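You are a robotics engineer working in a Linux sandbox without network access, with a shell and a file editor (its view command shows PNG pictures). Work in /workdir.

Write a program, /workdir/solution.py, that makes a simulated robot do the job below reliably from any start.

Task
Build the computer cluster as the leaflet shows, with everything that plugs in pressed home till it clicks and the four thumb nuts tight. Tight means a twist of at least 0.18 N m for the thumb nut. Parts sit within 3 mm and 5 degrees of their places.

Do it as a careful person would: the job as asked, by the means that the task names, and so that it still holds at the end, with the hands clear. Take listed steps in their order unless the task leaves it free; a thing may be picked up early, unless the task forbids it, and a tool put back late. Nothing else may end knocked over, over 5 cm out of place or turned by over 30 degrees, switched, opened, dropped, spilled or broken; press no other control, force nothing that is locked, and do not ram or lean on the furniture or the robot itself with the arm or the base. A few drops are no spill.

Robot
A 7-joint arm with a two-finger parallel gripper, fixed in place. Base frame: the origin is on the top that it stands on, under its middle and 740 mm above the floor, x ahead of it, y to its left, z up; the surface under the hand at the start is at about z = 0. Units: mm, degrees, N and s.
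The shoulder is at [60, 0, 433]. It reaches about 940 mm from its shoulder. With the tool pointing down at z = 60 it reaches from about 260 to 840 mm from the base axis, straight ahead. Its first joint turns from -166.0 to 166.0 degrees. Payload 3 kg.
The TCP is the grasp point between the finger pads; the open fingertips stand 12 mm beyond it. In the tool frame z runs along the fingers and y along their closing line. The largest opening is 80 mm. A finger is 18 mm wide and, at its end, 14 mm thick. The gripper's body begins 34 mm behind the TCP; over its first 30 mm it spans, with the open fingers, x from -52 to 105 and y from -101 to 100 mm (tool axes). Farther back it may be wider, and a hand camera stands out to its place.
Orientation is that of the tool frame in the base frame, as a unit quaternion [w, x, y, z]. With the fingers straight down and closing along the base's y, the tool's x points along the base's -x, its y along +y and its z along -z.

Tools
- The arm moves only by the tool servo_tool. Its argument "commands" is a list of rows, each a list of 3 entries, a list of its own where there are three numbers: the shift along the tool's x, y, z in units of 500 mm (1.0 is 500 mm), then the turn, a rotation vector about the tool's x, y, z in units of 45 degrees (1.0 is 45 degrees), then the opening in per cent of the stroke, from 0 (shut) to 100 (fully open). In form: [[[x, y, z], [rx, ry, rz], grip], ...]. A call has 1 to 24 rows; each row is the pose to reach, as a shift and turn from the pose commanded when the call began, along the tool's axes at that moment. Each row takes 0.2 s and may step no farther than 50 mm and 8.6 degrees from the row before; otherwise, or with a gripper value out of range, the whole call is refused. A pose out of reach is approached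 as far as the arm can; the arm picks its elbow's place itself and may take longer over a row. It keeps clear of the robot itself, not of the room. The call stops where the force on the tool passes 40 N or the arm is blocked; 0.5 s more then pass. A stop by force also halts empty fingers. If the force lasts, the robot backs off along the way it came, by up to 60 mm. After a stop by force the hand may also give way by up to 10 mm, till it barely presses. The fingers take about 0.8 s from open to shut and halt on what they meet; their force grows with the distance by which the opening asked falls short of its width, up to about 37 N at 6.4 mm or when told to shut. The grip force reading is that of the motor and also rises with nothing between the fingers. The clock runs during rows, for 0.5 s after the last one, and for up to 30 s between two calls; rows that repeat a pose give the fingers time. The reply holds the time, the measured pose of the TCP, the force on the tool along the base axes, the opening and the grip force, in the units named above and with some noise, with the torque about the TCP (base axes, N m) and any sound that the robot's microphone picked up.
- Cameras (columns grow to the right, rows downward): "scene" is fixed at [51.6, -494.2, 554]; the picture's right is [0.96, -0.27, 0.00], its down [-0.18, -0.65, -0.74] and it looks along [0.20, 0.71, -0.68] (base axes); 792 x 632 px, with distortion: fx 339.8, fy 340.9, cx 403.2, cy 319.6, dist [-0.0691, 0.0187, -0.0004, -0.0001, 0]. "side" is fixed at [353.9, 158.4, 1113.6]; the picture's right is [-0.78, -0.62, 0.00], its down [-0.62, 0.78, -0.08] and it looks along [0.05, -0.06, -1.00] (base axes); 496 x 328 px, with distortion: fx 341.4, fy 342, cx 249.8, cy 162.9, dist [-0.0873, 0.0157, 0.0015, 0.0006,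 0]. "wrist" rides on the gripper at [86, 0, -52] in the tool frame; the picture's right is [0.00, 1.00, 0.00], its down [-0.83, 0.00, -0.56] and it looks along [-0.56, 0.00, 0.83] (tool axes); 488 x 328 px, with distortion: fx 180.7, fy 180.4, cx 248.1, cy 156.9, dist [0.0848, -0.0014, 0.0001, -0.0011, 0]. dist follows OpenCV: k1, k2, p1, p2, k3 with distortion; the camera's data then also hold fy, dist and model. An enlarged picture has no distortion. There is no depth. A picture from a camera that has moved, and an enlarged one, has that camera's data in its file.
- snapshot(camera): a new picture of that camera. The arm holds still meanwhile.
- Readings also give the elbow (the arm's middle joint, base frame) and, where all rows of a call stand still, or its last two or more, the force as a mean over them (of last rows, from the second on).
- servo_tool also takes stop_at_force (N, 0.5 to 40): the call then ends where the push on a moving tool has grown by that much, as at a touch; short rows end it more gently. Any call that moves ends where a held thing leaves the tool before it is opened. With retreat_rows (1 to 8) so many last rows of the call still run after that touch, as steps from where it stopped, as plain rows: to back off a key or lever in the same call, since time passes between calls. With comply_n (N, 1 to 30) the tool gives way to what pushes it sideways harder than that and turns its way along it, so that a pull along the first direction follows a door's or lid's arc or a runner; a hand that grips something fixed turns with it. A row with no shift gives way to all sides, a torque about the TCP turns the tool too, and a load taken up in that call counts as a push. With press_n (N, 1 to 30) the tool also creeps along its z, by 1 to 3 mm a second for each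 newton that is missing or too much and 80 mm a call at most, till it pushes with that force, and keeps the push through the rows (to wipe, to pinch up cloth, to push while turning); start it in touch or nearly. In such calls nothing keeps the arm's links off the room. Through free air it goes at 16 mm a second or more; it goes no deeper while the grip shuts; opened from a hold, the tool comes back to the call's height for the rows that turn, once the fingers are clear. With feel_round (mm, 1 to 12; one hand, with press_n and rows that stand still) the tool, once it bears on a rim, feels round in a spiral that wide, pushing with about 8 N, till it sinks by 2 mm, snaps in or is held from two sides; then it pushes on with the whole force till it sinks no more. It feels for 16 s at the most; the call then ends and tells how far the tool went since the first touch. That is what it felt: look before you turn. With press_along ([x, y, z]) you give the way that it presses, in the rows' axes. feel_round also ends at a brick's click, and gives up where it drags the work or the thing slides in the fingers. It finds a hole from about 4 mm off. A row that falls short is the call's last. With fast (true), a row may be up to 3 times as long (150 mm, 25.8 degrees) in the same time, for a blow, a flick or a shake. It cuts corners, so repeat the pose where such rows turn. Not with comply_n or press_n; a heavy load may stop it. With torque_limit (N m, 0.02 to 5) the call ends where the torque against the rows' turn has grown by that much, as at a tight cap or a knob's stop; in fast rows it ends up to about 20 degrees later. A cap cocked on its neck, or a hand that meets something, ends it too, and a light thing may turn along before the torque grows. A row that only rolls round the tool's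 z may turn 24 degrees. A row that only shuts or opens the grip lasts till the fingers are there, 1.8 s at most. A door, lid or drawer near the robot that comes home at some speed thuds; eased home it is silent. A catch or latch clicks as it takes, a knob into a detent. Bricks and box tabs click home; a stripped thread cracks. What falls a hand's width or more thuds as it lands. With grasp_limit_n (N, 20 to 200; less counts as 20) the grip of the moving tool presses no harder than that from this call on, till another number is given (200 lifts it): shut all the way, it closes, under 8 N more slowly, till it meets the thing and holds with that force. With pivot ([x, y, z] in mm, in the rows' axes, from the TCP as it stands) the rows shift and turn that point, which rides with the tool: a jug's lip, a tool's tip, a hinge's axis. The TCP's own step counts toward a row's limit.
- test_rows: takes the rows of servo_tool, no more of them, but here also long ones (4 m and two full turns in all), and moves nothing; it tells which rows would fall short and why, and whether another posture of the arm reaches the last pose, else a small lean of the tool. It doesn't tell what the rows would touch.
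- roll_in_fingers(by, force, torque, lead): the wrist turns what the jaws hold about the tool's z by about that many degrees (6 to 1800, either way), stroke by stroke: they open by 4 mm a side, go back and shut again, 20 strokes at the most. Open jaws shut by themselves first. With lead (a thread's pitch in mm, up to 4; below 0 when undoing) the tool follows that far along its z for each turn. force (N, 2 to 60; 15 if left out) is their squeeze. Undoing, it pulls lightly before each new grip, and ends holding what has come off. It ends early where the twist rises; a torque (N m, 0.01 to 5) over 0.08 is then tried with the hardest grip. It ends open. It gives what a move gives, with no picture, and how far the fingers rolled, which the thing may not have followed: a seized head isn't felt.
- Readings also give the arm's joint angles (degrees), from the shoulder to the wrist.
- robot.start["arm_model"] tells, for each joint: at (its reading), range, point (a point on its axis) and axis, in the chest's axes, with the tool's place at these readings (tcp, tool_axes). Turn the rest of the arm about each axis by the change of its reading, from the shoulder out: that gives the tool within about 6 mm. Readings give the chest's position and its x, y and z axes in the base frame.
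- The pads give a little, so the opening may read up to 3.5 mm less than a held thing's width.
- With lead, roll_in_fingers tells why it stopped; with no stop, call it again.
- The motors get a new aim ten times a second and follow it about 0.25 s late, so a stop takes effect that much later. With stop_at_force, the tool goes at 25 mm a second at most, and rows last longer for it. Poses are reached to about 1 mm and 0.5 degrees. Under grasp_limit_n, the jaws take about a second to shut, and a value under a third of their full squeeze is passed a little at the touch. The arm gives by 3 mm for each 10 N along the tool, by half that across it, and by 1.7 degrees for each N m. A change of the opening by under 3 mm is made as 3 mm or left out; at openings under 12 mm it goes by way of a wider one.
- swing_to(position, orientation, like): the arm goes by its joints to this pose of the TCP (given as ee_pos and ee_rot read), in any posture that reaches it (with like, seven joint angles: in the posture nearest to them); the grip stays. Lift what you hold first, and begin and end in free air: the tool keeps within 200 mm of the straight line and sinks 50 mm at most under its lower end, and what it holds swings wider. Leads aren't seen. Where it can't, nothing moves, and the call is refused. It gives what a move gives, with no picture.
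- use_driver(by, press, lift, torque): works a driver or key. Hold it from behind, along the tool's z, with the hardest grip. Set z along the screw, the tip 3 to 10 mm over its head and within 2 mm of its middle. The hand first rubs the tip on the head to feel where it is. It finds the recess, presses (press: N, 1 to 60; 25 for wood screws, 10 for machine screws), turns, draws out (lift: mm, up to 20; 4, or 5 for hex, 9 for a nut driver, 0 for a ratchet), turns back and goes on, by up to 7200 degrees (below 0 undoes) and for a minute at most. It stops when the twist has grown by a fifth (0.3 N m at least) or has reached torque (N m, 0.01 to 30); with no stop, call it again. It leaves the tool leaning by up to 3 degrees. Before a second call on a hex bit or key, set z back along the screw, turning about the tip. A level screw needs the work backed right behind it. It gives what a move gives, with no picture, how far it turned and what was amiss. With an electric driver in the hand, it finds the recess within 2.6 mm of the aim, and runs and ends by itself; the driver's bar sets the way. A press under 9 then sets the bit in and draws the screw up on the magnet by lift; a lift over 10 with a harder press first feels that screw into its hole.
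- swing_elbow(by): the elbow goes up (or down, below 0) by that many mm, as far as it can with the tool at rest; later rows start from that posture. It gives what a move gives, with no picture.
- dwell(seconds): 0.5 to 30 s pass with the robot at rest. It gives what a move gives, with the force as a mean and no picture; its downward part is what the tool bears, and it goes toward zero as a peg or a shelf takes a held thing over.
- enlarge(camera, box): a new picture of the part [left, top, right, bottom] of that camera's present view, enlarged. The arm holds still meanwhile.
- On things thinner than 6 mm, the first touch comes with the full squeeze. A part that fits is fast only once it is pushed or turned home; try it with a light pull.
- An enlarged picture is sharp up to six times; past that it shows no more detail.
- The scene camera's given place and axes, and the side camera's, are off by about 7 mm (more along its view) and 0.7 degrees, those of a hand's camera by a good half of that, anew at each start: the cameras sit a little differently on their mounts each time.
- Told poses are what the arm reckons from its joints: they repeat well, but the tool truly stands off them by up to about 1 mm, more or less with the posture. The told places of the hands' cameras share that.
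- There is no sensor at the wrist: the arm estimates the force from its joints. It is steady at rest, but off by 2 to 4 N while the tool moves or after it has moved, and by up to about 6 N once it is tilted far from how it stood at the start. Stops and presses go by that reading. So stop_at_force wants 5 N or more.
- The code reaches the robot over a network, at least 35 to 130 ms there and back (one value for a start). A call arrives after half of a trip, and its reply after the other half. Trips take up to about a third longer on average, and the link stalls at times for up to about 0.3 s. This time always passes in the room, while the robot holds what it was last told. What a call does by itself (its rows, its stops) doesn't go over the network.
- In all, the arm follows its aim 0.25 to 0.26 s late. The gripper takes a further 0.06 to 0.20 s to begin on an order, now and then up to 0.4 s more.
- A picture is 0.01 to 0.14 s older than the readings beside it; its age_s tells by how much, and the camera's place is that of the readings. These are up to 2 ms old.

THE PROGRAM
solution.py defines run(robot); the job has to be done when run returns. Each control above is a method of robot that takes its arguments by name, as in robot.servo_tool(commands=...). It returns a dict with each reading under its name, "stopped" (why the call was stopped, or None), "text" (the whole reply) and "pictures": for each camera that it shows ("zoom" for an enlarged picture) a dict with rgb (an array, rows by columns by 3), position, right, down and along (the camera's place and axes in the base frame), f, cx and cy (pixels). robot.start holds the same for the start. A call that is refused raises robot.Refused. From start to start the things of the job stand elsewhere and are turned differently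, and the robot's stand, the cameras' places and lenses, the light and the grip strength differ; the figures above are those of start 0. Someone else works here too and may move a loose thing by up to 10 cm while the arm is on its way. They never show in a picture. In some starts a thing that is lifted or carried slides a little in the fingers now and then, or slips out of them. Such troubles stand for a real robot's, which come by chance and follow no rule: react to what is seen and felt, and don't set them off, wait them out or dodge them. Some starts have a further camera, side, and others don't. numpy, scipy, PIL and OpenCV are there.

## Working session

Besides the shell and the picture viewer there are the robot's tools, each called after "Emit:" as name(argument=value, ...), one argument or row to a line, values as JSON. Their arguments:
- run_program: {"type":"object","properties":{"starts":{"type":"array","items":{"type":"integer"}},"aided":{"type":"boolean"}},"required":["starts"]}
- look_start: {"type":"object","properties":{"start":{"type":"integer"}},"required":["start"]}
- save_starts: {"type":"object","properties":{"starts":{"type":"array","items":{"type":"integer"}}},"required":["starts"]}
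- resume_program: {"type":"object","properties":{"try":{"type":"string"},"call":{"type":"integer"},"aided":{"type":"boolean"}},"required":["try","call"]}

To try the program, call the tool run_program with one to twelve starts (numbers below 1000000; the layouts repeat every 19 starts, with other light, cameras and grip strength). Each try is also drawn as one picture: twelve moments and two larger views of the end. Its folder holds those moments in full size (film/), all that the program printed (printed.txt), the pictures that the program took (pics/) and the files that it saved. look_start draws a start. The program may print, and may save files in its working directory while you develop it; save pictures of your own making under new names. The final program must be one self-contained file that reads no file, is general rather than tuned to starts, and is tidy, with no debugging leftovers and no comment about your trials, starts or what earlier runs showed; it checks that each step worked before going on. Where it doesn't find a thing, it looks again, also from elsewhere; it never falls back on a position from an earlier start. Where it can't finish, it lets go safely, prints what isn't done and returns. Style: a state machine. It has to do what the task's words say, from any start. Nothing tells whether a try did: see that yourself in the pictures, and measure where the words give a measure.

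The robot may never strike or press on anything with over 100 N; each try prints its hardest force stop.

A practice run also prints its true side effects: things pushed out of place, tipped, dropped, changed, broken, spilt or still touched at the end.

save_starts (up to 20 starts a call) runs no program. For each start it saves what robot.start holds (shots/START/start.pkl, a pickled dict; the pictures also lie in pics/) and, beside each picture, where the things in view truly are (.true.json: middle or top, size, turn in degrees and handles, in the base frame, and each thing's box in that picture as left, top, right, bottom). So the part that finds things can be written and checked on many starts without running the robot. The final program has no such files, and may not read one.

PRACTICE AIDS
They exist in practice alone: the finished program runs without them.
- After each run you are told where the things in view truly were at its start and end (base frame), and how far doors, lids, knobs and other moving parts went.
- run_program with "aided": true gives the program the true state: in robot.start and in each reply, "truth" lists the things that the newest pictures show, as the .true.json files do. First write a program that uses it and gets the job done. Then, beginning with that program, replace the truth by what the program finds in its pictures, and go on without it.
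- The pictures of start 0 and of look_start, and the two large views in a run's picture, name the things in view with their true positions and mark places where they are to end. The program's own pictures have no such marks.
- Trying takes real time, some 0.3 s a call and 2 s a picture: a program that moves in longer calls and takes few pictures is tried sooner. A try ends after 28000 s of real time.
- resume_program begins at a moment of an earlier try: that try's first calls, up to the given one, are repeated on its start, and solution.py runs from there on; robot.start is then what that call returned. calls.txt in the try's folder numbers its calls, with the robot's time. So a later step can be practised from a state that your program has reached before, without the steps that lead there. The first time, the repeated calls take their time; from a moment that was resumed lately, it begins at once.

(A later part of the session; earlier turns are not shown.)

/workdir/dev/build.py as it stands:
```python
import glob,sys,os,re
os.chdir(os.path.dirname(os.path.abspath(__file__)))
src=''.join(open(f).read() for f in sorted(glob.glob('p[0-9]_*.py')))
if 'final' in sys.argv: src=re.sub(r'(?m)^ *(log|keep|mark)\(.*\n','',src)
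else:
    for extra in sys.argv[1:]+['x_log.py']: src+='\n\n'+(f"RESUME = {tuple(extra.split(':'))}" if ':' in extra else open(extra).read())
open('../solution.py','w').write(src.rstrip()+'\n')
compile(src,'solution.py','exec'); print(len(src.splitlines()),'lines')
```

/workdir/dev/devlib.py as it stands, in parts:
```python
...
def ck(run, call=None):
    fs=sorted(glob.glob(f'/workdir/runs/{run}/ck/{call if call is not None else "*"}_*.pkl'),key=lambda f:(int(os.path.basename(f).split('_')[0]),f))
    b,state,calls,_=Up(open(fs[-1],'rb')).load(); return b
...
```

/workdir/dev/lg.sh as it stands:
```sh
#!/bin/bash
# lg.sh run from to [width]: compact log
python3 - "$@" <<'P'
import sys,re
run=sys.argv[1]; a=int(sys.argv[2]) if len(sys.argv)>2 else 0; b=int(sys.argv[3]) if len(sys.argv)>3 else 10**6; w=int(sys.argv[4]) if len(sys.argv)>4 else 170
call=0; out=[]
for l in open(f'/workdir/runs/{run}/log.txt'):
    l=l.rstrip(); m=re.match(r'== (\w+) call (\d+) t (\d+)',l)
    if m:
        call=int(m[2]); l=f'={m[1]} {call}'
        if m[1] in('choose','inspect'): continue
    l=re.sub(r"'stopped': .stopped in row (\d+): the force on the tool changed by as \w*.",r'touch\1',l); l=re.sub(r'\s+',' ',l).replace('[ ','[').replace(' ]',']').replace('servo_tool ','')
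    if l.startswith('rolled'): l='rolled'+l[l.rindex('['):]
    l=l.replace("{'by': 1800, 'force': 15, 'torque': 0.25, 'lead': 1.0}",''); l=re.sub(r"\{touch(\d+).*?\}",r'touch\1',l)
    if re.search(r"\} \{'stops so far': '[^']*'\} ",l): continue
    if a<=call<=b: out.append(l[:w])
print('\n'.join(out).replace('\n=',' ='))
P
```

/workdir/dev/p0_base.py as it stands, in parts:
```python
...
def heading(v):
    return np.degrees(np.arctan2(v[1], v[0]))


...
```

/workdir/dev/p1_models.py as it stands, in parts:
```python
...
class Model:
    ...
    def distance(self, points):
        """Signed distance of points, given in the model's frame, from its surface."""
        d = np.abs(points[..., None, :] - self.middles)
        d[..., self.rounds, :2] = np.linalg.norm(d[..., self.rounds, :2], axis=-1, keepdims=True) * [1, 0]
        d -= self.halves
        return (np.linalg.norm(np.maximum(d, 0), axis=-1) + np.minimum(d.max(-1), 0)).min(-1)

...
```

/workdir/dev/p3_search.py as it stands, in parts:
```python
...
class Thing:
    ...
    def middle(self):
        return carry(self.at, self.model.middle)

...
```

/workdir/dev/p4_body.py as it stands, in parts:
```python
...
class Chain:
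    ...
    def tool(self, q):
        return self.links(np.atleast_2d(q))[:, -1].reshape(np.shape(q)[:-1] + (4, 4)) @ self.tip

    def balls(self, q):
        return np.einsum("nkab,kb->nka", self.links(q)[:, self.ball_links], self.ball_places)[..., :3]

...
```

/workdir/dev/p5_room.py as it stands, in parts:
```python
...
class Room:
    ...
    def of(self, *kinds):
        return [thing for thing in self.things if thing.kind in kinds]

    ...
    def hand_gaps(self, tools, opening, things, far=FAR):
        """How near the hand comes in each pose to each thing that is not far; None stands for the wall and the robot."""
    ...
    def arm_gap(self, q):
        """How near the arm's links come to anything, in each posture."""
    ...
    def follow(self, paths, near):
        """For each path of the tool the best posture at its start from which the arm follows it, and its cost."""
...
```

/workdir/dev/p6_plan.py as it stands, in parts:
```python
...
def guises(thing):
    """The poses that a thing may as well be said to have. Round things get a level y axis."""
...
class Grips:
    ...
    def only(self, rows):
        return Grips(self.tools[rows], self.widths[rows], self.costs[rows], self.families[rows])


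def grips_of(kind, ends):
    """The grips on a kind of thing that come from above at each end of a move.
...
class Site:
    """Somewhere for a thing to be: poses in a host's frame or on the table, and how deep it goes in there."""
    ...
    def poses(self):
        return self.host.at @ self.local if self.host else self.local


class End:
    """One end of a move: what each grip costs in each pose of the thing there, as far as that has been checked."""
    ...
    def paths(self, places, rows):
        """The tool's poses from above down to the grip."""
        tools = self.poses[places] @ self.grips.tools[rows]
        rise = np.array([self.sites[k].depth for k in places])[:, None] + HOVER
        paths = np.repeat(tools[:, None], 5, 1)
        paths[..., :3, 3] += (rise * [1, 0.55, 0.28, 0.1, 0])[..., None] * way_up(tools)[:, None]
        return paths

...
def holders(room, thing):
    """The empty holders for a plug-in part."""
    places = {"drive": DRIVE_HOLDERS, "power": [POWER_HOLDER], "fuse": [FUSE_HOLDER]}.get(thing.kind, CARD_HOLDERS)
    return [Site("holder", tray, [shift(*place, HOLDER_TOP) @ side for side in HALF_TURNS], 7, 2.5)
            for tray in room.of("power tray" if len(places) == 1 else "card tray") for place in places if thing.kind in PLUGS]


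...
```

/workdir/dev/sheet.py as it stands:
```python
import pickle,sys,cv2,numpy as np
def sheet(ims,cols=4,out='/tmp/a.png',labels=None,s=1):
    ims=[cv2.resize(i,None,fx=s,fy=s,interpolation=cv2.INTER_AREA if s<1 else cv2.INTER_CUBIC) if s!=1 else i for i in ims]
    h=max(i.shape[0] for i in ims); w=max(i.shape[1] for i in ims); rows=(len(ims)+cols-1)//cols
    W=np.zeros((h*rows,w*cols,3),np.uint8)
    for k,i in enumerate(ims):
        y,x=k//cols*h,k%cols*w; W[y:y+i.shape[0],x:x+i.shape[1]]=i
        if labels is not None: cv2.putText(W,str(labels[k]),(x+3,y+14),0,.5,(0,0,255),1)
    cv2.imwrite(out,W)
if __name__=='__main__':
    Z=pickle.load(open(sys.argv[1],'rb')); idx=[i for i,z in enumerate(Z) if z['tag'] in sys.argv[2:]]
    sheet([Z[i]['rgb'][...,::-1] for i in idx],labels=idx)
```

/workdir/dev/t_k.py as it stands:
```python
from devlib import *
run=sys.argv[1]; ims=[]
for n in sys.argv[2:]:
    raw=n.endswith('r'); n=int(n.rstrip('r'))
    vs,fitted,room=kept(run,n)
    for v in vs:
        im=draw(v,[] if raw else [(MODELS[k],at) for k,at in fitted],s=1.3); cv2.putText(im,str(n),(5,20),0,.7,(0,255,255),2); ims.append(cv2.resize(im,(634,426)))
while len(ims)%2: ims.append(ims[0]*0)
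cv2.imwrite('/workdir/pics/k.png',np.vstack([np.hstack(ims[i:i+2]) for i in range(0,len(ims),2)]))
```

```bash
cd /workdir/dev; cat > t_ck.py <<'E'
from devlib import *
b=ck('014_start12',410); L=b.room.of('leaflet')[0]; print(L.at, L.score)
for q in ([6.1, 27.8, -21.0, 134.0, -67.6, 9.7, -60.4],[-5.2, 30.8, -14.5, 127.7, -53.7, 12.0, -59.8],[-20.8, 30.4, -1.5, 120.7, -33.5, 24.3, -65.2],[6.6, 14.7, -11.0, 145.9, -90.4, 1.3, -90.5]):
    q=np.array([q]); T=b.chain.tool(q)
    print(T[0,:3,3], {k and k.kind:v for k,v in b.room.hand_gaps(T,40,[L],100).items()}, b.room.arm_gap(q), (L.distance(b.chain.balls(q))-b.chain.radii)[0,7:])
E
python3 t_ck.py; grep -h "hunt.*leaflet" ../runs/01[014]_start*/log.txt | cut -c1-100; ls ../runs/014_start12/film
```

```text
hunt [('leaflet', [644.0, 257.0, 93.0], 0.4), ('leaflet', [634.0, 55.0, 93.0], 0.25)]
hunt [('leaflet', [640.0, 16.0, 93.0], 0.48), ('leaflet', [255.0, 220.0, 93.0], 0.2)]
hunt [('leaflet', [643.0, 264.0, 93.0], 0.5), ('leaflet', [341.0, 362.0, 93.0], 0.21)]
hunt [('leaflet', [644.0, 63.0, 93.0], 0.47), ('leaflet', [233.0, 162.0, 93.0], 0.2)]
hunt [('leaflet', [665.0, 61.0, 93.0], 0.45), ('leaflet', [572.0, 238.0, 93.0], 0.09)]
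hunt [('leaflet', [621.0, -203.0, 93.0], 0.51), ('leaflet', [426.0, -268.0, 0.0], 0.0)]
hunt [('leaflet', [655.0, 383.0, 93.0], 0.48), ('leaflet', [614.0, 167.0, 93.0], 0.21)]
hunt [('leaflet', [651.0, 52.0, 93.0], 0.48), ('leaflet', [174.0, 408.0, 93.0], 0.16)]
hunt [('leaflet', [640.0, 17.0, 93.0], 0.47), ('leaflet', [254.0, 218.0, 93.0], 0.2)]
hunt [('leaflet', [645.0, 63.0, 93.0], 0.48), ('leaflet', [225.0, 282.0, 93.0], 0.21)]
hunt [('leaflet', [652.0, 383.0, 93.0], 0.51), ('leaflet', [325.0, 266.0, 93.0], 0.21)]
hunt [('leaflet', [651.0, 53.0, 93.0], 0.47), ('leaflet', [338.0, 314.0, 93.0], 0.16)]
hunt [('leaflet', [644.0, 15.0, 93.0], 0.44), ('leaflet', [253.0, 218.0, 93.0], 0.2)]
hunt [('leaflet', [644.0, 63.0, 93.0], 0.47), ('leaflet', [236.0, 162.0, 93.0], 0.21)]
hunt [('leaflet', [652.0, 383.0, 93.0], 0.5), ('leaflet', [294.0, 631.0, 93.0], 0.27)]
hunt [('leaflet', [651.0, 52.0, 93.0], 0.48), ('leaflet', [250.0, 362.0, 93.0], 0.15)]
00_0s.png
01_23s.png
02_60s.png
03_84s.png
04_155s.png
05_194s.png
06_271s.png
07_347s.png
08_498s.png
09_619s.png
10_824s.png
11_893s.pngTraceback (most recent call last):
  File "/workdir/dev/t_ck.py", line 2, in <module>
    b=ck('014_start12',410); L=b.room.of('leaflet')[0]; print(L.at, L.score)
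                               ~~~~~~~~~~~~~~~~~~~~^^^
IndexError: list index out of range
```

```bash
cd /workdir/dev; python3 t_k.py 014_start4 65 67 75 81 83 91
```

```text
(no output)
```

View /workdir/pics/k.png

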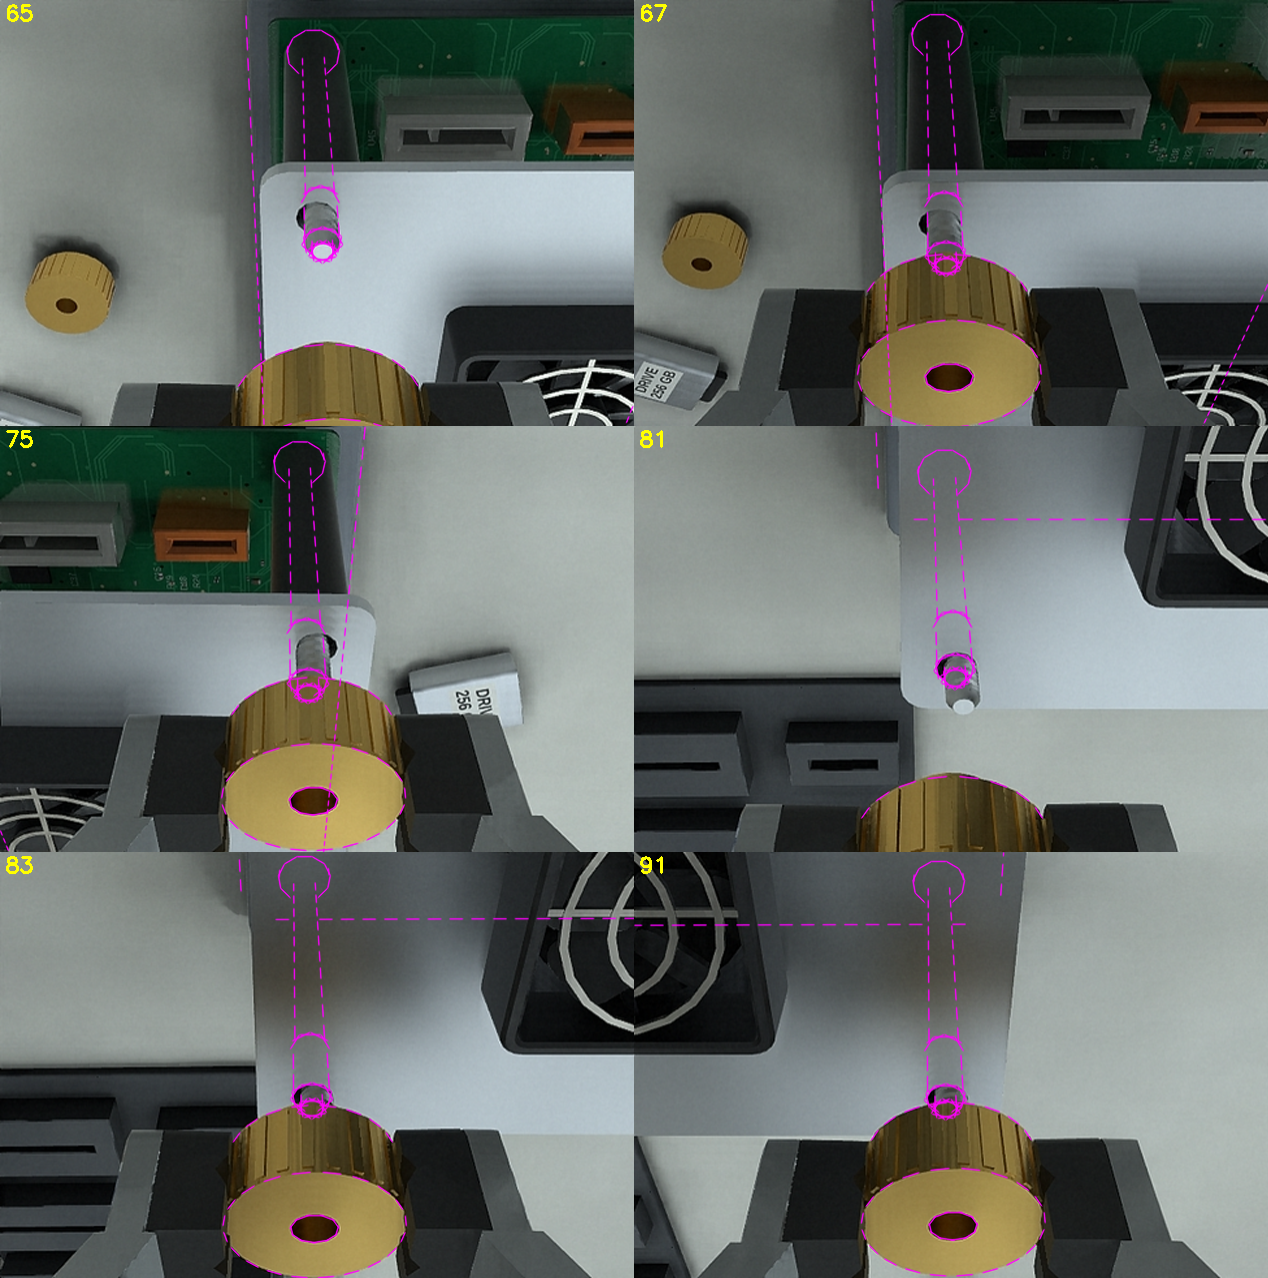

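```bash
cd /workdir/dev; ./lg.sh 014_start9 290 400 130 | grep -v 'at grip\|above' | head -48; echo; grep 'PICK\|FAULT' ../runs/014_start10/log.txt | cut -c1-110 | uniq -c | head -24; grep '^536 ' ../runs/014_start12/replies.txt | grep -o 'joint angles.*of: [^|]*'
```

```text
=pick 290
PICK fuse 12.7 w18 tcp[11 0 6] -> table 0° [288. -409. 3.] 0° [-28. -477. 3.]
[23] glance fuse 0.55 [0.88 -0.11 0.05] [-0.62 -0.05 -0.01]
[24] load fuse [0.58 0.41] [1.54 -0.22 -2.46 0.09 4.52 0.01] width 17.7 =bring 303 =put_down 304
[25] load fuse [0.64 0.7] [-11.75 -0.19 7.81 0.02 -6.26 0.46] width 17.7 =release 308
[26] glance fuse 0.53 [0.41 0.3 0.21] [-0.18 0.72 -0.01]
[27] close fuse [-25.84 -473.79 3.23] 0.74 moved [0.63 2.69] up [1. 0.02 0.04 3.1] =pick 318
PICK fuse 13.8 w18 tcp[11 0 6] -> table 0° [-29. -475. 3.] 0° [-28. -477. 3.]
[28] glance fuse 0.49 [0.5 -0.32 -0.1] [0.84 0.23 0.02]
[29] load fuse [0.5 0.72] [-12.48 0.45 9.41 -0.08 -6.96 -0.09] width 17.7 =bring 330 =put_down 331
[30] load fuse [0.64 0.65] [-13.05 -0.32 10.15 0.1 -7.18 -0.] width 17.7 =release 335
[31] glance fuse 0.5 [1.25 1.27 -0.9] [-1.14 0.7 -0.69]
[32] close fuse [-23.45 -473.38 2.46] 0.75 moved [2.78 4.29] up [1. 0.01 0.03 2.35] =pick 345
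PICK fuse 15.9 w18 tcp[11 0 6] -> table 0° [-27. -475. 3.] 0° [-28. -477. 3.]
[33] glance fuse 0.58 [-0.29 -0.62 0.01] [0.29 0.04 -0.]
[34] load fuse [0.72 0.73] [-3.68 -0. 2.89 -0.01 -0.58 0.07] width 17.7 =bring 357 =put_down 358
[35] load fuse [0.69 0.72] [-4.51 0.01 3.23 -0.07 -0.84 -0.06] width 17.7 =release 362
[36] glance fuse 0.24 [0.63 0.73 -0.8] [-0.12 0.74 -0.12]
[37] close fuse [-20.8 -472.06 2.34] 0.73 moved [5.37 1.53] up [1. -0. -0.03 2.43] =pick 372
PICK fuse 17.9 w18 tcp[11 0 6] -> table 0° [-24. -474. 3.] 0° [-28. -477. 3.]
[38] glance fuse 0.51 [0.08 -0.35 -0.] [1.11 0.08 0.03]
[39] load fuse [0.6 0.71] [-11.3 0.12 9.62 -0.36 -6.5 0.16] width 17.7 =bring 384 =put_down 385
[40] load fuse [0.66 0.62] [-11.41 -0.23 9.49 -0.17 -6.32 0.29] width 17.7 =release 389
[41] glance fuse 0.41 [-0.73 0.11 0.4] [-0.89 0.2 -0.53]
[42] close fuse [-22.89 -473.2 2.71] 0.76 moved [2.72 2.97] up [1. 0.01 0.04 2.58] =pick 399
PICK fuse 19.8 w18 tcp[11 0 6] -> table 0° [-26. -475. 3.] 0° [-28. -477. 3.]
[43] glance fuse 0.52 [-0.24 -0.39 -0.14] [-0.47 0.19 0.01]
[44] load fuse [0.7 0.74] [-3.61 -0.04 2.39 -0.15 -0.52 -0.01] width 17.7

      1 PICK drive 12.6 w42 tcp[11  4 15] -> table -10° [181. 251.   5.] -10° [ -63. -482.    5.]
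      1 PICK board 2.2 w13 tcp[ 8  4 17] -> goal -5° [159. 364.  -1.] -5° [281.  50.  15.]
      1 FAULT the board is not in the fingers
      1 PICK board 2.1 w13 tcp[ 8  4 17] -> goal -5° [222. 476.  -1.] -5° [281.  50.  15.]
      1 FAULT the board is not in the fingers
      1 PICK board 2.0 w13 tcp[ 8  4 17] -> goal -5° [222. 477.  -1.] -5° [281.  50.  15.]
      1 FAULT the board is not in the fingers
      1 PICK drive 9.9 w29 tcp[14  0 15] -> table -2° [378. 493.   3.] 0° [163. 482.   5.]
      1 FAULT the fingers met something
      1 PICK drive 8.9 w29 tcp[12  0 15] -> table 0° [379. 494.   5.] 0° [163. 482.   5.]
      1 FAULT the drive is not in the fingers
      1 PICK board 2.0 w13 tcp[ 8  4 17] -> goal -5° [283. 597.  -1.] -5° [281.  50.  15.]
      1 PICK fuse 12.8 w18 tcp[13  0  6] -> table -10° [ 284. -376.    3.] -10° [ 273. -503.    3.]
      1 PICK fuse 14.2 w18 tcp[13  0  5] -> table -1° [ 277. -497.    2.] 0° [ 273. -503.    3.]
      1 PICK fuse 15.6 w18 tcp[11  0  6] -> table 0° [ 276. -499.    3.] 0° [ 273. -503.    3.]
      1 PICK fuse 17.9 w18 tcp[11  0  6] -> table 0° [ 278. -496.    3.] 0° [ 273. -503.    3.]
      1 PICK fuse 19.6 w18 tcp[11  0  6] -> table 0° [ 278. -496.    3.] 0° [ 273. -503.    3.]
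      1 PICK fuse 22.1 w18 tcp[11  0  5] -> table -1° [ 275. -497.    2.] 0° [ 273. -503.    3.]
      1 PICK fuse 24.2 w18 tcp[11  0  5] -> table -1° [ 274. -491.    2.] 0° [ 273. -503.    3.]
      1 PICK fuse 26.3 w18 tcp[13  0  5] -> table -2° [ 276. -499.    2.] 0° [ 273. -503.    3.]
      1 PICK fuse 27.9 w18 tcp[11  0  6] -> table 0° [ 274. -503.    3.] 0° [ 273. -503.    3.]
      7 FAULT no way to move the fuse
joint angles: [-40.0, 20.8, 6.2, 162.3, -149.1, 4.0, -184.3] | elbow: [210.0, -114.0, 699.0] | joints allow a turn about the tool's z of: [10.0, 0.0] 
```

```bash
cd /workdir/dev; ./lg.sh 014_start10 170 330 150 | grep -v 'at grip\|above\|hunt' | head -42; grep -h 'swing_to' ../runs/014_start10/replies.txt | grep -v 'grip_width: [2-9][0-9]' | sed -e "s/{.*}//" -e 's/ee_rot[^|]*|//' -e 's/torque[^|]*|//' -e 's/| joint angles.*axes[^|]*//' | head -8 | cut -c1-260
```

```text
=put_down 170
[7] load drive [0.64 0.6] [0.96 0.79 -1.36 0.11 1.4 -0.24] width 40.8 =release 174
[8] glance drive 0.63 [-0.04 -0.46 -1.07] [-0.14 -0.35 -1.2]
[9] close board [159.35 363.9 4.77] 0.74 moved [0.22 0.02] up [0. -0. 1. -1.03] =pick 190
PICK board 2.2 w13 tcp[8 4 17] -> goal -5° [159. 364. -1.] -5° [281. 50. 15.]
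[10] glance board 0.84 [-0.05 0.59 0.34] [0.09 0.03 0.06]
[11] load board [0.78 0.78] [0.06 -0.13 -0.64 0.09 -0.05 -0.02] width 12.7 =bring 202
 ! 203 swing_to {} {'stopped': 'the held thing left the tool; the commanded pose is now the ', 'heard': 'thud'} [-0.6, -4.3, 0.6]
FAULT the board is not in the fingers =recover 203 =search_near 203
[12] close board [221.64 476.28 4.73] 0.76 moved [0.66 0.17] up [0. -0. 1. -1.07] =pick 239
PICK board 2.1 w13 tcp[8 4 17] -> goal -5° [222. 476. -1.] -5° [281. 50. 15.]
[13] glance board 0.85 [-0.26 0.38 0.2] [0.04 -0.01 0.1]
 ! 249 {} {'stopped': 'stopped in row 5: the held thing left the tool; the commande', 'stopped in row 5': 'the held thing left the tool; the commanded
FAULT the board is not in the fingers =recover 249 =search_near 250
[14] close board [221.99 476.93 4.96] 0.77 moved [0.65 0.21] up [0. 0. 1. -0.84] =pick 282
PICK board 2.0 w13 tcp[8 4 17] -> goal -5° [222. 477. -1.] -5° [281. 50. 15.]
[15] glance board 0.85 [-0.01 0.34 0.16] [0.01 -0.03 0.05]
[16] load board [0.79 0.8] [0.19 -0.17 0.44 0.13 0.22 0.05] width 12.7 =bring 294
 ! 295 swing_to {} {'stopped': 'the held thing left the tool; the commanded pose is now the ', 'heard': 'thud'} [0.6, -1.2, 0.7]
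FAULT the board is not in the fingers =recover 295 =search_near 295
[17] close board [279.85 595.38 5.9] 0.57 moved [1.14 0.36] up [0. -0. 1. 0.1] =pick 329
PICK drive 9.9 w29 tcp[14 0 15] -> table -2° [378. 493. 3.] 0° [163. 482. 5.]
[18] glance drive 0.47 [-0.21 0.24 0.04] [1.09 0. -0.01]
 ! 337 {'stop_at_force': 10} touch2 [-0.5, 0.3, 3.6]
FAULT the fingers met something
203 swing_to   time: 216.2 | ee_pos: [224.2, 456.5, 230.9] |  force: [-0.6, -4.3, 0.6] |  grip_width: 0.0 | gripper_force: 27.8 | heard: thud | stopped: the held thing left the tool; the commanded pose is now the measured one
204 swing_to   time: 218.6 | ee_pos: [83.9, 332.4, 477.9] |  force: [1.5, -1.2, -0.4] |  grip_width: 0.0 | gripper_force: 27.5 
208 swing_to   time: 224.0 | ee_pos: [247.7, 276.3, 477.8] |  force: [-0.5, -1.9, 0.9] |  grip_width: 0.0 | gripper_force: 27.6 
212 swing_to   time: 227.4 | ee_pos: [196.7, 394.0, 477.8] |  force: [0.2, -2.2, 0.1] |  grip_width: 0.0 | gripper_force: 28.3 
217 swing_to   time: 230.2 | ee_pos: [237.4, 580.4, 477.5] |  force: [-1.3, -1.7, 2.8] |  grip_width: 0.0 | gripper_force: 28.3 
221 swing_to   time: 233.8 | ee_pos: [293.3, 464.9, 477.8] |  force: [-0.5, -0.9, 2.0] |  grip_width: 0.0 | gripper_force: 28.2 
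227 swing_to   time: 239.5 | ee_pos: [126.9, 515.3, 478.2] |  force: [2.1, -2.2, -0.7] |  grip_width: 0.0 | gripper_force: 28.1 
231 swing_to   time: 243.9 | ee_pos: [221.7, 475.3, 205.0] |  force: [0.7, 0.2, 0.0] |  grip_width: 0.0 | gripper_force: 27.7 
```

```bash
cd /workdir/dev; cat > t_ck.py <<'E'
from devlib import *
b=ck('014_start9',318); room=b.room; f=room.of('fuse')[0]
print([(t.kind,t.middle.round().tolist(),round(heading(t.at[:,0]))) for t in room.of('power tray','card tray','leaflet','spacer','nut','power')])
sites=holders(room,f); here=[Site('here',None,guises(f))]
g=grips_of('fuse',[here,sites]); print(len(g.costs))
for s in (here,sites): g=g.only(np.isfinite(End(room,f,s,g,b.q).plain.min(0))); print(len(g.costs))
e0,e1=End(room,f,here,g,b.q),End(room,f,sites,g,b.q)
tot=g.costs+e0.plain.min(0)+e1.plain.min(0)
for r in np.argsort(tot)[:14]:
    p0=e0.plain[:,r].argmin(); t0=e0.poses[p0]@g.tools[r]
    out=f'{tot[r]:.1f} g{g.costs[r]:.1f} {g.tools[r][:3,3]} pick {np.degrees(np.arccos(-t0[2,2]))*np.sign(t0[2,0]):.0f} '
    for p in range(len(e1.poses)):
        gaps=e1.gaps(p,r); k=min(gaps,key=gaps.get); q,c=room.follow(e1.paths([p],[r])[:,::2],b.q)
        out+=f' | {e1.plain[p,r]:.1f} {k and k.kind} {gaps[k]:.1f} reach {c[0]:.1f}'
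    print(out)
E
python3 t_ck.py
```

```text
[('card tray', [404.0, 327.0, 8.0], -90), ('power tray', [398.0, -232.0, 9.0], -90), ('nut', [542.0, -204.0, 8.0], 8), ('nut', [478.0, -3.0, 8.0], -15), ('nut', [469.0, -91.0, 8.0], -7), ('nut', [406.0, -46.0, 8.0], 15), ('power', [573.0, -308.0, 11.0], 154), ('spacer', [300.0, -306.0, 27.0], 18), ('spacer', [384.0, -160.0, 33.0], 25), ('spacer', [441.0, -233.0, 33.0], 19), ('spacer', [350.0, -434.0, 30.0], 60)]
4884
122
7
7.9 g3.0 [-12.81   0.    13.33] pick 50  | 3.7 power tray -3.6 reach 1.2 | 3.5 spacer -9.9 reach 0.6
8.3 g3.6 [-12.81   0.    14.95] pick 50  | 3.3 power tray -2.7 reach 1.2 | 3.2 spacer -9.9 reach 0.6
8.4 g3.8 [14.39  0.    9.36] pick -35  | 3.5 spacer -15.2 reach 0.4 | 3.5 spacer -25.2 reach 0.9
8.6 g4.1 [14.39  0.   10.98] pick -35  | 3.4 spacer -13.7 reach 0.4 | 3.4 spacer -23.7 reach 0.9
8.7 g3.4 [13.09  0.   12.14] pick -30  | 4.3 spacer -15.4 reach 0.4 | inf spacer -25.3 reach 0.9
8.7 g3.8 [14.39  0.    7.73] pick -35  | 3.8 spacer -15.5 reach 0.4 | 3.8 spacer -24.5 reach 0.9
9.0 g4.4 [-14.01   0.    13.33] pick 50  | 3.7 power tray -3.6 reach 1.2 | 3.5 spacer -9.9 reach 0.6
```

```bash
cd /workdir/dev; wc -l p*.py build.py devlib.py; cat p0_base.py p1_models.py
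```

```text
    99 p0_base.py
   261 p1_models.py
   281 p2_vision.py
   163 p3_search.py
   154 p4_body.py
   180 p5_room.py
   247 p6_plan.py
    88 p7_arm.py
   152 p8_eyes.py
   276 p9_job.py
     8 build.py
    56 devlib.py
  1965 total
"""Builds the computer cluster of the leaflet with one arm and its wrist camera.

Every thing on the table has a model made of boxes and cylinders. The models are fitted to the
wrist camera's pictures, and grips and paths are planned among them. Plug-in parts that lie flat
are first stood up in their tray's holder and then taken again from above.
Units are mm, degrees and N; a pose is a 4 x 4 matrix.
"""
import itertools
from collections import Counter, namedtuple
from functools import cached_property, lru_cache

import cv2
import numpy as np
from scipy.optimize import least_squares
from scipy.sparse.csgraph import dijkstra
from scipy.spatial import ConvexHull
from scipy.spatial.transform import Rotation

cv2.setNumThreads(1)
EX, EY, EZ = AXES = np.eye(3)


# ----------------------------------------------------------------------------- poses

def unit(v):
    v = np.asarray(v, float)
    return v / np.maximum(np.linalg.norm(v, axis=-1, keepdims=True), 1e-9)


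def pose(place=(0, 0, 0), axes=AXES):
    out = np.eye(4)
    out[:3, :3], out[:3, 3] = axes, place
    return out


def shift(x=0.0, y=0.0, z=0.0):
    return pose((x, y, z))


def turn(axis, degrees):
    return pose(axes=Rotation.from_rotvec(unit(axis) * np.radians(degrees)).as_matrix())


def flat(x, y, z, yaw):
    return shift(x, y, z) @ turn(EZ, yaw)


def inverse(t):
    return np.linalg.inv(t)


def carry(t, points):
    """Points as a pose carries them; with several poses, one set of points for each."""
    return np.asarray(points) @ np.swapaxes(t[..., :3, :3], -1, -2) + (t[:3, 3] if t.ndim == 2 else t[:, None, :3, 3])


def lowest(t, points):
    """The height of the lowest of the carried points."""
    return (t[..., 2, :3] @ np.transpose(points)).min(-1) + t[..., 2, 3]


def moved(t, by):
    """The pose t, shifted along the base's axes."""
    return pose(t[:3, 3] + by, t[:3, :3])


def twist(t):
    """Shift and rotation vector of a pose."""
    return np.r_[t[:3, 3], Rotation.from_matrix(t[:3, :3]).as_rotvec(degrees=True)]


def untwist(v):
    return pose(v[:3], Rotation.from_rotvec(v[3:], degrees=True).as_matrix())


def apart(a, b):
    """Distance and angle between two poses."""
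    v = twist(inverse(a) @ b)
    return np.linalg.norm(v[:3]), np.linalg.norm(v[3:])


def heading(v):
    return np.degrees(np.arctan2(v[1], v[0]))


def angle(a, b):
    return np.degrees(np.arccos(np.clip(np.dot(unit(a), unit(b)), -1, 1)))


def spread(lo, hi, step):
    """The middles of equal cells, no longer than step, from lo to hi."""
    n = max(1, int(np.ceil((hi - lo) / step)))
    return lo + (np.arange(n) + 0.5) * (hi - lo) / n


def lattice(*ranges):
    return np.stack(np.meshgrid(*ranges, indexing="ij"), -1).reshape(-1, len(ranges))


# ----------------------------------------------------------------------------- models

class Solid:
    """A box, or an upright cylinder within that box. One without thickness is a mark on a face."""

    def __init__(self, x, y, z, colour=None, round=False, hard=True, edges=True, corner=1.0, bevel=0.0):
        lo, hi = np.array([r if np.ndim(r) else (r, r) for r in (x, y, z)], float).T
        self.lo, self.hi, self.middle, self.half = lo, hi, (lo + hi) / 2, (hi - lo) / 2
        self.mark = self.half.min() == 0
        self.colour, self.round, self.corner, self.edges, self.bevel = colour, round, corner + bevel, edges, bevel
        self.hard, self.corners = hard and not self.mark, lattice(*zip(lo, hi))

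    def edge_samples(self, step):
        """Rows of point, tangent, the normals of both faces, a cylinder's radius for its outline, and the bevel."""
        rows = []
        if self.round:
            radius = self.half[0]
            for a in spread(0, 2 * np.pi, min(step / radius, 0.6)):
                out = np.array([np.cos(a), np.sin(a), 0])
                for end in ([1] if self.mark else [-1, 1]):
                    point = self.middle + radius * out + end * self.half[2] * EZ
                    rows.append(np.r_[point, np.cross(EZ, out), end * EZ, EZ if self.mark else out, 0, self.bevel])
            if not self.mark:
                for z, side in lattice(spread(self.lo[2] + 1, self.hi[2] - 1, step), [-radius, radius]):
                    rows.append(np.r_[self.middle[:2], z, EZ, 0 * EZ, 0 * EZ, side, 0])
            return rows
        for k in range(3):
            if self.half[k] < self.corner + 0.7:
                continue
            i, j = (k + 1) % 3, (k + 2) % 3
            for a, b in itertools.product(*([-1, 1] if self.half[n] else [1] for n in (i, j))):
                normals = (a * AXES[i], b * AXES[j])
                if self.mark:
                    normals = (AXES[np.argmin(self.half)],) * 2
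                for s in spread(self.corner - self.half[k], self.half[k] - self.corner, step):
                    point = self.middle + a * self.half[i] * AXES[i] + b * self.half[j] * AXES[j] + s * AXES[k]
                    rows.append(np.r_[point, AXES[k], normals[0], normals[1], 0, self.bevel])
        return rows

    def skin_samples(self, step, rim=False):
        """Rows of point and normal all over the surface; with rim, out to the very edges."""
        def ticks(k, step=step):
            if rim:
                return np.linspace(self.lo[k], self.hi[k], int(np.ceil(2 * self.half[k] / step)) + 1)
            return spread(self.lo[k], self.hi[k], min(step, max(self.half[k], 2.5)))

        faces = []
        for k, side in itertools.product(range(3), (-1, 1)):
            if (self.mark and (self.half[k] or side < 0)) or (self.round and k < 2):
                continue
            points = lattice(*([self.middle[k] + side * self.half[k]] if n == k else ticks(n) for n in range(3)))
            if self.round:
                points = points[np.linalg.norm((points - self.middle)[:, :2], axis=1) < self.half[0]]
            faces.append(np.c_[points, np.tile(side * AXES[k], (len(points), 1))])
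        if self.round and not self.mark:
            a, z = lattice(spread(0, 2 * np.pi, min(step / self.half[0], 0.8)), ticks(2)).T
            out = np.c_[np.cos(a), np.sin(a), 0 * a]
            faces.append(np.c_[self.middle[:2] + self.half[0] * out[:, :2], z, out])
        return np.vstack(faces)


def about(middle, size):
    return middle - size / 2, middle + size / 2


def cylinder(x, y, diameter, z, colour=None, **more):
    return Solid(about(x, diameter), about(y, diameter), z, colour, round=True, **more)


def slotted(x, y, block, slot, z, colour, inside=None):
    """A socket or a tray's holder: a block with the mouth of a slot on its top."""
    return [Solid(about(x, block[0]), about(y, block[1]), z, colour),
            Solid(about(x, slot[0]), about(y, slot[1]), z[1], inside)]


class Model:
    """The shape and the colours of one kind of thing."""

    def __init__(self, solids, step):
        self.solids, self.step = solids, step
        hard = [s for s in solids if s.hard]
        self.middles, self.halves = np.array([s.middle for s in hard]), np.array([s.half for s in hard])
        self.rounds = np.array([s.round for s in hard])
        self.lo, self.hi = (self.middles - self.halves).min(0), (self.middles + self.halves).max(0)
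        self.middle, self.radius = (self.lo + self.hi) / 2, np.linalg.norm(self.hi - self.lo) / 2
        self.corners = lattice(*zip(self.lo, self.hi))
        self.colours = sorted({s.colour for s in solids if s.colour})

    def distance(self, points):
        """Signed distance of points, given in the model's frame, from its surface."""
        d = np.abs(points[..., None, :] - self.middles)
        d[..., self.rounds, :2] = np.linalg.norm(d[..., self.rounds, :2], axis=-1, keepdims=True) * [1, 0]
        d -= self.halves
        return (np.linalg.norm(np.maximum(d, 0), axis=-1) + np.minimum(d.max(-1), 0)).min(-1)

    def hides(self, points, eye):
        """Which points lie behind the model as seen from eye; all in the model's frame."""
        ray = eye - points
        slope = 1 / np.where(np.abs(ray) < 1e-6, 1e-6, ray)[:, None]
        start = points[:, None] - self.middles
        a, b = (-self.halves - start) * slope, (self.halves - start) * slope
        near, far = np.minimum(a, b).max(-1), np.maximum(a, b).min(-1)
        if self.rounds.any():
            s, r = start[:, self.rounds, :2], ray[:, None, :2]
            rr = (r * r).sum(-1) + 1e-9
            mid = -(s * r).sum(-1) / rr
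            room = mid ** 2 - ((s * s).sum(-1) - self.halves[self.rounds, 0] ** 2) / rr
            half = np.sqrt(np.abs(room)) * np.sign(room)
            near[:, self.rounds] = np.maximum(near[:, self.rounds], mid - half)
            far[:, self.rounds] = np.minimum(far[:, self.rounds], mid + half)
        return ((np.maximum(near, 0) < far) & (near < 1)).any(1)

    @cached_property
    def edges(self):
        rows = np.array([row for s in self.solids if s.edges for row in s.edge_samples(self.step)])
        return rows[(rows[:, 12] != 0) | (self.distance(rows[:, :3] + 0.1 * (rows[:, 6:9] + rows[:, 9:12])) > 0)]

    def edges_from(self, eye):
        """Points and tangents of the edges, which of them an eye sees, and the points lifted off the surface."""
        points, tangents, one, two, radius, bevel = np.split(self.edges, [3, 6, 9, 12, 13], axis=1)
        sight = unit(eye - points)
        side, first, second = unit(np.cross(tangents, sight)), (one * sight).sum(1), (two * sight).sum(1)
        lifted = points + side * radius + 0.1 * (one + two + side * np.sign(radius))
        crest = np.where((first * second < 0)[:, None], side * (side * (one + two)).sum(1, keepdims=True), one + two)
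        points = points + side * radius + bevel * (unit(crest) - one - two)
        facing = (np.maximum(first, second) > 0.12) | (radius[:, 0] != 0)
        facing &= np.abs((tangents * sight).sum(1)) < 0.97
        facing[facing] = ~self.hides(lifted[facing], eye)
        return points, tangents, facing, lifted

    @cached_property
    def skin(self):
        """Points, normals and colours on the faces that show a known colour."""
        rows, colours = [], []
        for k, solid in enumerate(self.solids):
            if solid.colour:
                own = solid.skin_samples(self.step * 1.4)
                own = own[self.distance(own[:, :3] + 0.1 * own[:, 3:]) > 0]
                for mark in self.solids[k + 1:]:
                    if mark.mark:
                        own = own[(np.abs(own[:, :3] - mark.middle) > mark.half + 0.5).any(1)]
                rows.append(own)
                colours += [solid.colour] * len(own)
        rows = np.vstack(rows)
        return rows[:, :3], rows[:, 3:], np.array(colours)

    @lru_cache(maxsize=None)
    def look_from(self, direction, most):
        """What shows from a direction: short pieces of edges as starts and ends, and patches as colour, points and weight."""
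        def thinned(points, count):
            points = points[np.random.default_rng(0).permutation(len(points))[:int(count) + 2]]
            return np.float32(np.c_[points, np.ones(len(points))].T)

        eye = self.middle + unit(direction) * (300 + 2 * self.radius)
        rims, tangents, shown, _ = self.edges_from(eye)
        points, normals, colours = self.skin
        seen = (normals * unit(eye - points)).sum(1) > 0.25
        seen[seen] = ~self.hides((points + 0.1 * normals)[seen], eye)
        names, counts = np.unique(colours[seen], return_counts=True)
        weights = np.minimum(counts, 12) * np.where(names == "pale", 0.4, 1.0) * counts ** 0.25
        patches = [(name, thinned(points[seen & (colours == name)], 0.6 * most * weight), weight)
                   for name, weight in zip(names, weights / max(weights.sum(), 1))]
        most *= 2 if self.radius > 100 else 1
        return thinned(rims[shown], most), thinned((rims + tangents)[shown], most), patches

    @cached_property
    def shell(self):
        """Points all over the surface, for clearances."""
        points = np.vstack([s.skin_samples(np.clip(s.half.max() / 4, 3.5, 14), rim=True)[:, :3]
                            for s in self.solids if s.hard])
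        return points[self.distance(points) > -0.3].astype(np.float32)


CARD_COLOURS = ("red", "yellow", "blue", "purple")
STUDS = lattice([-101.0, 101.0], [-51.0, 51.0])
BOARD_SEAT, STUD_TOP, BOARD_TOP, SOCKET_TOP, HOLDER_TOP, DECK_TOP = 16.0, 90.0, 1.6, 11.6, 14.0, 3.0
CARD_SOCKETS = {colour: (-72.0 + 40 * k, 22.0) for k, colour in enumerate(CARD_COLOURS)}
DRIVE_SOCKETS = [(x, -36.0) for x, _ in CARD_SOCKETS.values()]
POWER_SOCKET, FUSE_SOCKET = (83.0, 14.0), (83.0, -26.0)
CARD_HOLDERS = [(x, 26.2) for x in (-72.0, -24.0, 24.0, 72.0)]
DRIVE_HOLDERS = [(x, -38.0) for x, _ in CARD_HOLDERS]
POWER_HOLDER, FUSE_HOLDER = (94.0, 24.0), (94.0, -30.0)


def card_model(colour):
    """Like all plug-in parts it stands along z with its tab below z = 0. Its fins face +x."""
    fins = [Solid(12.2, about(y, 1.9), (0, 35.8), colour) for y in (-10.6, 0, 10.6)]
    return Model([Solid((0.75, 12.2), (-22.1, 22.1), (0, 35.8), colour), Solid((-0.75, 0.75), (-28, 28), (0, 42), colour),
                  Solid((-0.75, 0.75), (-22.3, 22.3), (-7, 0), "brass"),
                  Solid((-3.7, -0.75), (-18, 18), (4, 36), edges=False)] + fins, 5)


def board_model():
    top = (BOARD_TOP, SOCKET_TOP)
    solids = [Solid((-111, 111), (-61, 61), (0, BOARD_TOP), "green", corner=5)]
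    solids += [cylinder(x, y, 6.6, BOARD_TOP) for x, y in STUDS]
    for colour, (x, y) in CARD_SOCKETS.items():
        solids += slotted(x, y, (13.2, 54), (3.8, 46.5), top, colour)
    for x, y in DRIVE_SOCKETS:
        solids += slotted(x, y, (10.8, 30), (5.3, 22.4), top, "black")
    solids += slotted(*POWER_SOCKET, (14.2, 36.2), (5.5, 27.5), top, "pale")
    return Model(solids + slotted(*FUSE_SOCKET, (10.2, 24.2), (3.5, 17.7), top, "orange"), 8)


def card_tray_model():
    solids = [Solid((-98.3, 98.3), (-61, 61), (1.5, 3.5), "dark", corner=6)]
    for card, drive in zip(CARD_HOLDERS, DRIVE_HOLDERS):
        solids += slotted(*card, (30, 62), (3.1, 46.8), (3.5, HOLDER_TOP), "dark")
        solids += slotted(*drive, (20, 36), (4.2, 21.7), (3.5, HOLDER_TOP), "dark")
    return Model(solids, 8)


def power_tray_model():
    solids = [Solid((-116.3, 116.3), (-55.2, 55.2), (1.5, 3.5), "dark", corner=6)]
    solids += slotted(*POWER_HOLDER, (26, 44), (5.4, 27.8), (3.5, HOLDER_TOP), "dark")
    solids += slotted(*FUSE_HOLDER, (14, 26), (2.2, 18), (3.5, HOLDER_TOP), "dark")
    return Model(solids + [cylinder(x, 28, 5.6, (3.5, 17.5)) for x in (-94, -48, -2, 44)], 6)


def base_model():
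    solids = [Solid((-117.6, 117.6), (-67.8, 67.8), (0.5, 9.5), "steel", corner=8)]
    for x, y in STUDS:
        solids += [cylinder(x, y, 12.7, (9.5, BOARD_SEAT)), cylinder(x, y, 5.4, (BOARD_SEAT, 76)),
                   cylinder(x, y, 6, (76, 87.7)), cylinder(x, y, 3.5, (87.7, STUD_TOP))]
    return Model(solids, 6)


def deck_model():
    solids = [Solid((-7, 7), (-32, 32), (DECK_TOP, 23), "black", corner=4),
              Solid((-111, 111), (-61, 61), (0, DECK_TOP), "pale", corner=6)]
    solids += [Solid(about(x, 50), (-25, 25), (DECK_TOP, 13), "grille", corner=4) for x in (-54.5, 54.5)]
    return Model(solids + [cylinder(x, y, 6.6, DECK_TOP) for x, y in STUDS], 8)


def leaflet_model():
    """An A3 sheet; y runs up from the middle of its lower edge."""
    cells = [Solid((x, x + 101), (93, 268), 0, corner=3) for x in (-202, -101, 0, 101)]
    drawings = [Solid(about(x, 46), about(y, 16), 0, "green", edges=False) for x, y in ((-48, 222), (52, 208), (153, 208))]
    prop = [Solid((-190, 190), (0.65 * depth, 297 - 1.55 * depth), (-depth, -2), edges=False) for depth in (40, 80, 120)]
    return Model([Solid((-210, 210), (0, 297), (-2, 0)), *prop, Solid((-202, 202), (8, 181), 0), *cells, *drawings,
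                  Solid((39, 158), (13, 84), 0), *(cylinder(x, y, 10, 0, "brass") for x, y in lattice([47, 150], [20, 77]))], 12)


MODELS = {
    **{colour: card_model(colour) for colour in CARD_COLOURS},
    "drive": Model([Solid((-5.1, 5.1), (-14.65, 14.65), (0, 36.1), "pale", bevel=0.9),
                    Solid((-1.3, 1.3), (-10.3, 10.3), (-6, 0), "black", bevel=0.4), Solid(5.1, (-12.2, 12.2), (12.1, 28.2)),
                    Solid(5.1, (-10, 10), (14.5, 25.5), "print", edges=False)], 3.5),
    "power": Model([Solid((-10, 10), (-19, 19), (0, 26.5), "pale", bevel=1.2),
                    *(Solid((-1.6, 1.6), y, (-5.7, 0), "black", bevel=0.3) for y in ((-13.4, 3.8), (6.6, 13.4))),
                    Solid((-5, 5), (4, 14), 26.5, "green"), Solid(10, (-12, 12), (7, 19), "print", edges=False)], 3.5),
    "fuse": Model([Solid((-3.4, 3.4), (-9.2, 9.2), (0, 13), "orange"), Solid((-0.5, 0.5), (-8.2, 8.2), (-6, 0), "pale")], 2),
    "spacer": Model([cylinder(0, 0, 15, (0, 60), "black")], 3),
    "nut": Model([cylinder(0, 0, 25.4, (5, 16), "brass"), cylinder(0, 0, 14, (0, 5), edges=False),
                  cylinder(0, 0, 6.4, 16)], 4),
    "board": board_model(), "deck": deck_model(), "base": base_model(),
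    "card tray": card_tray_model(), "power tray": power_tray_model(), "leaflet": leaflet_model(),
    "stand": Model([Solid((-180, 147), (-127, 217), (68, 100)), Solid((-200, -180), (-127, 217), (100, 900))], 12),
}
```

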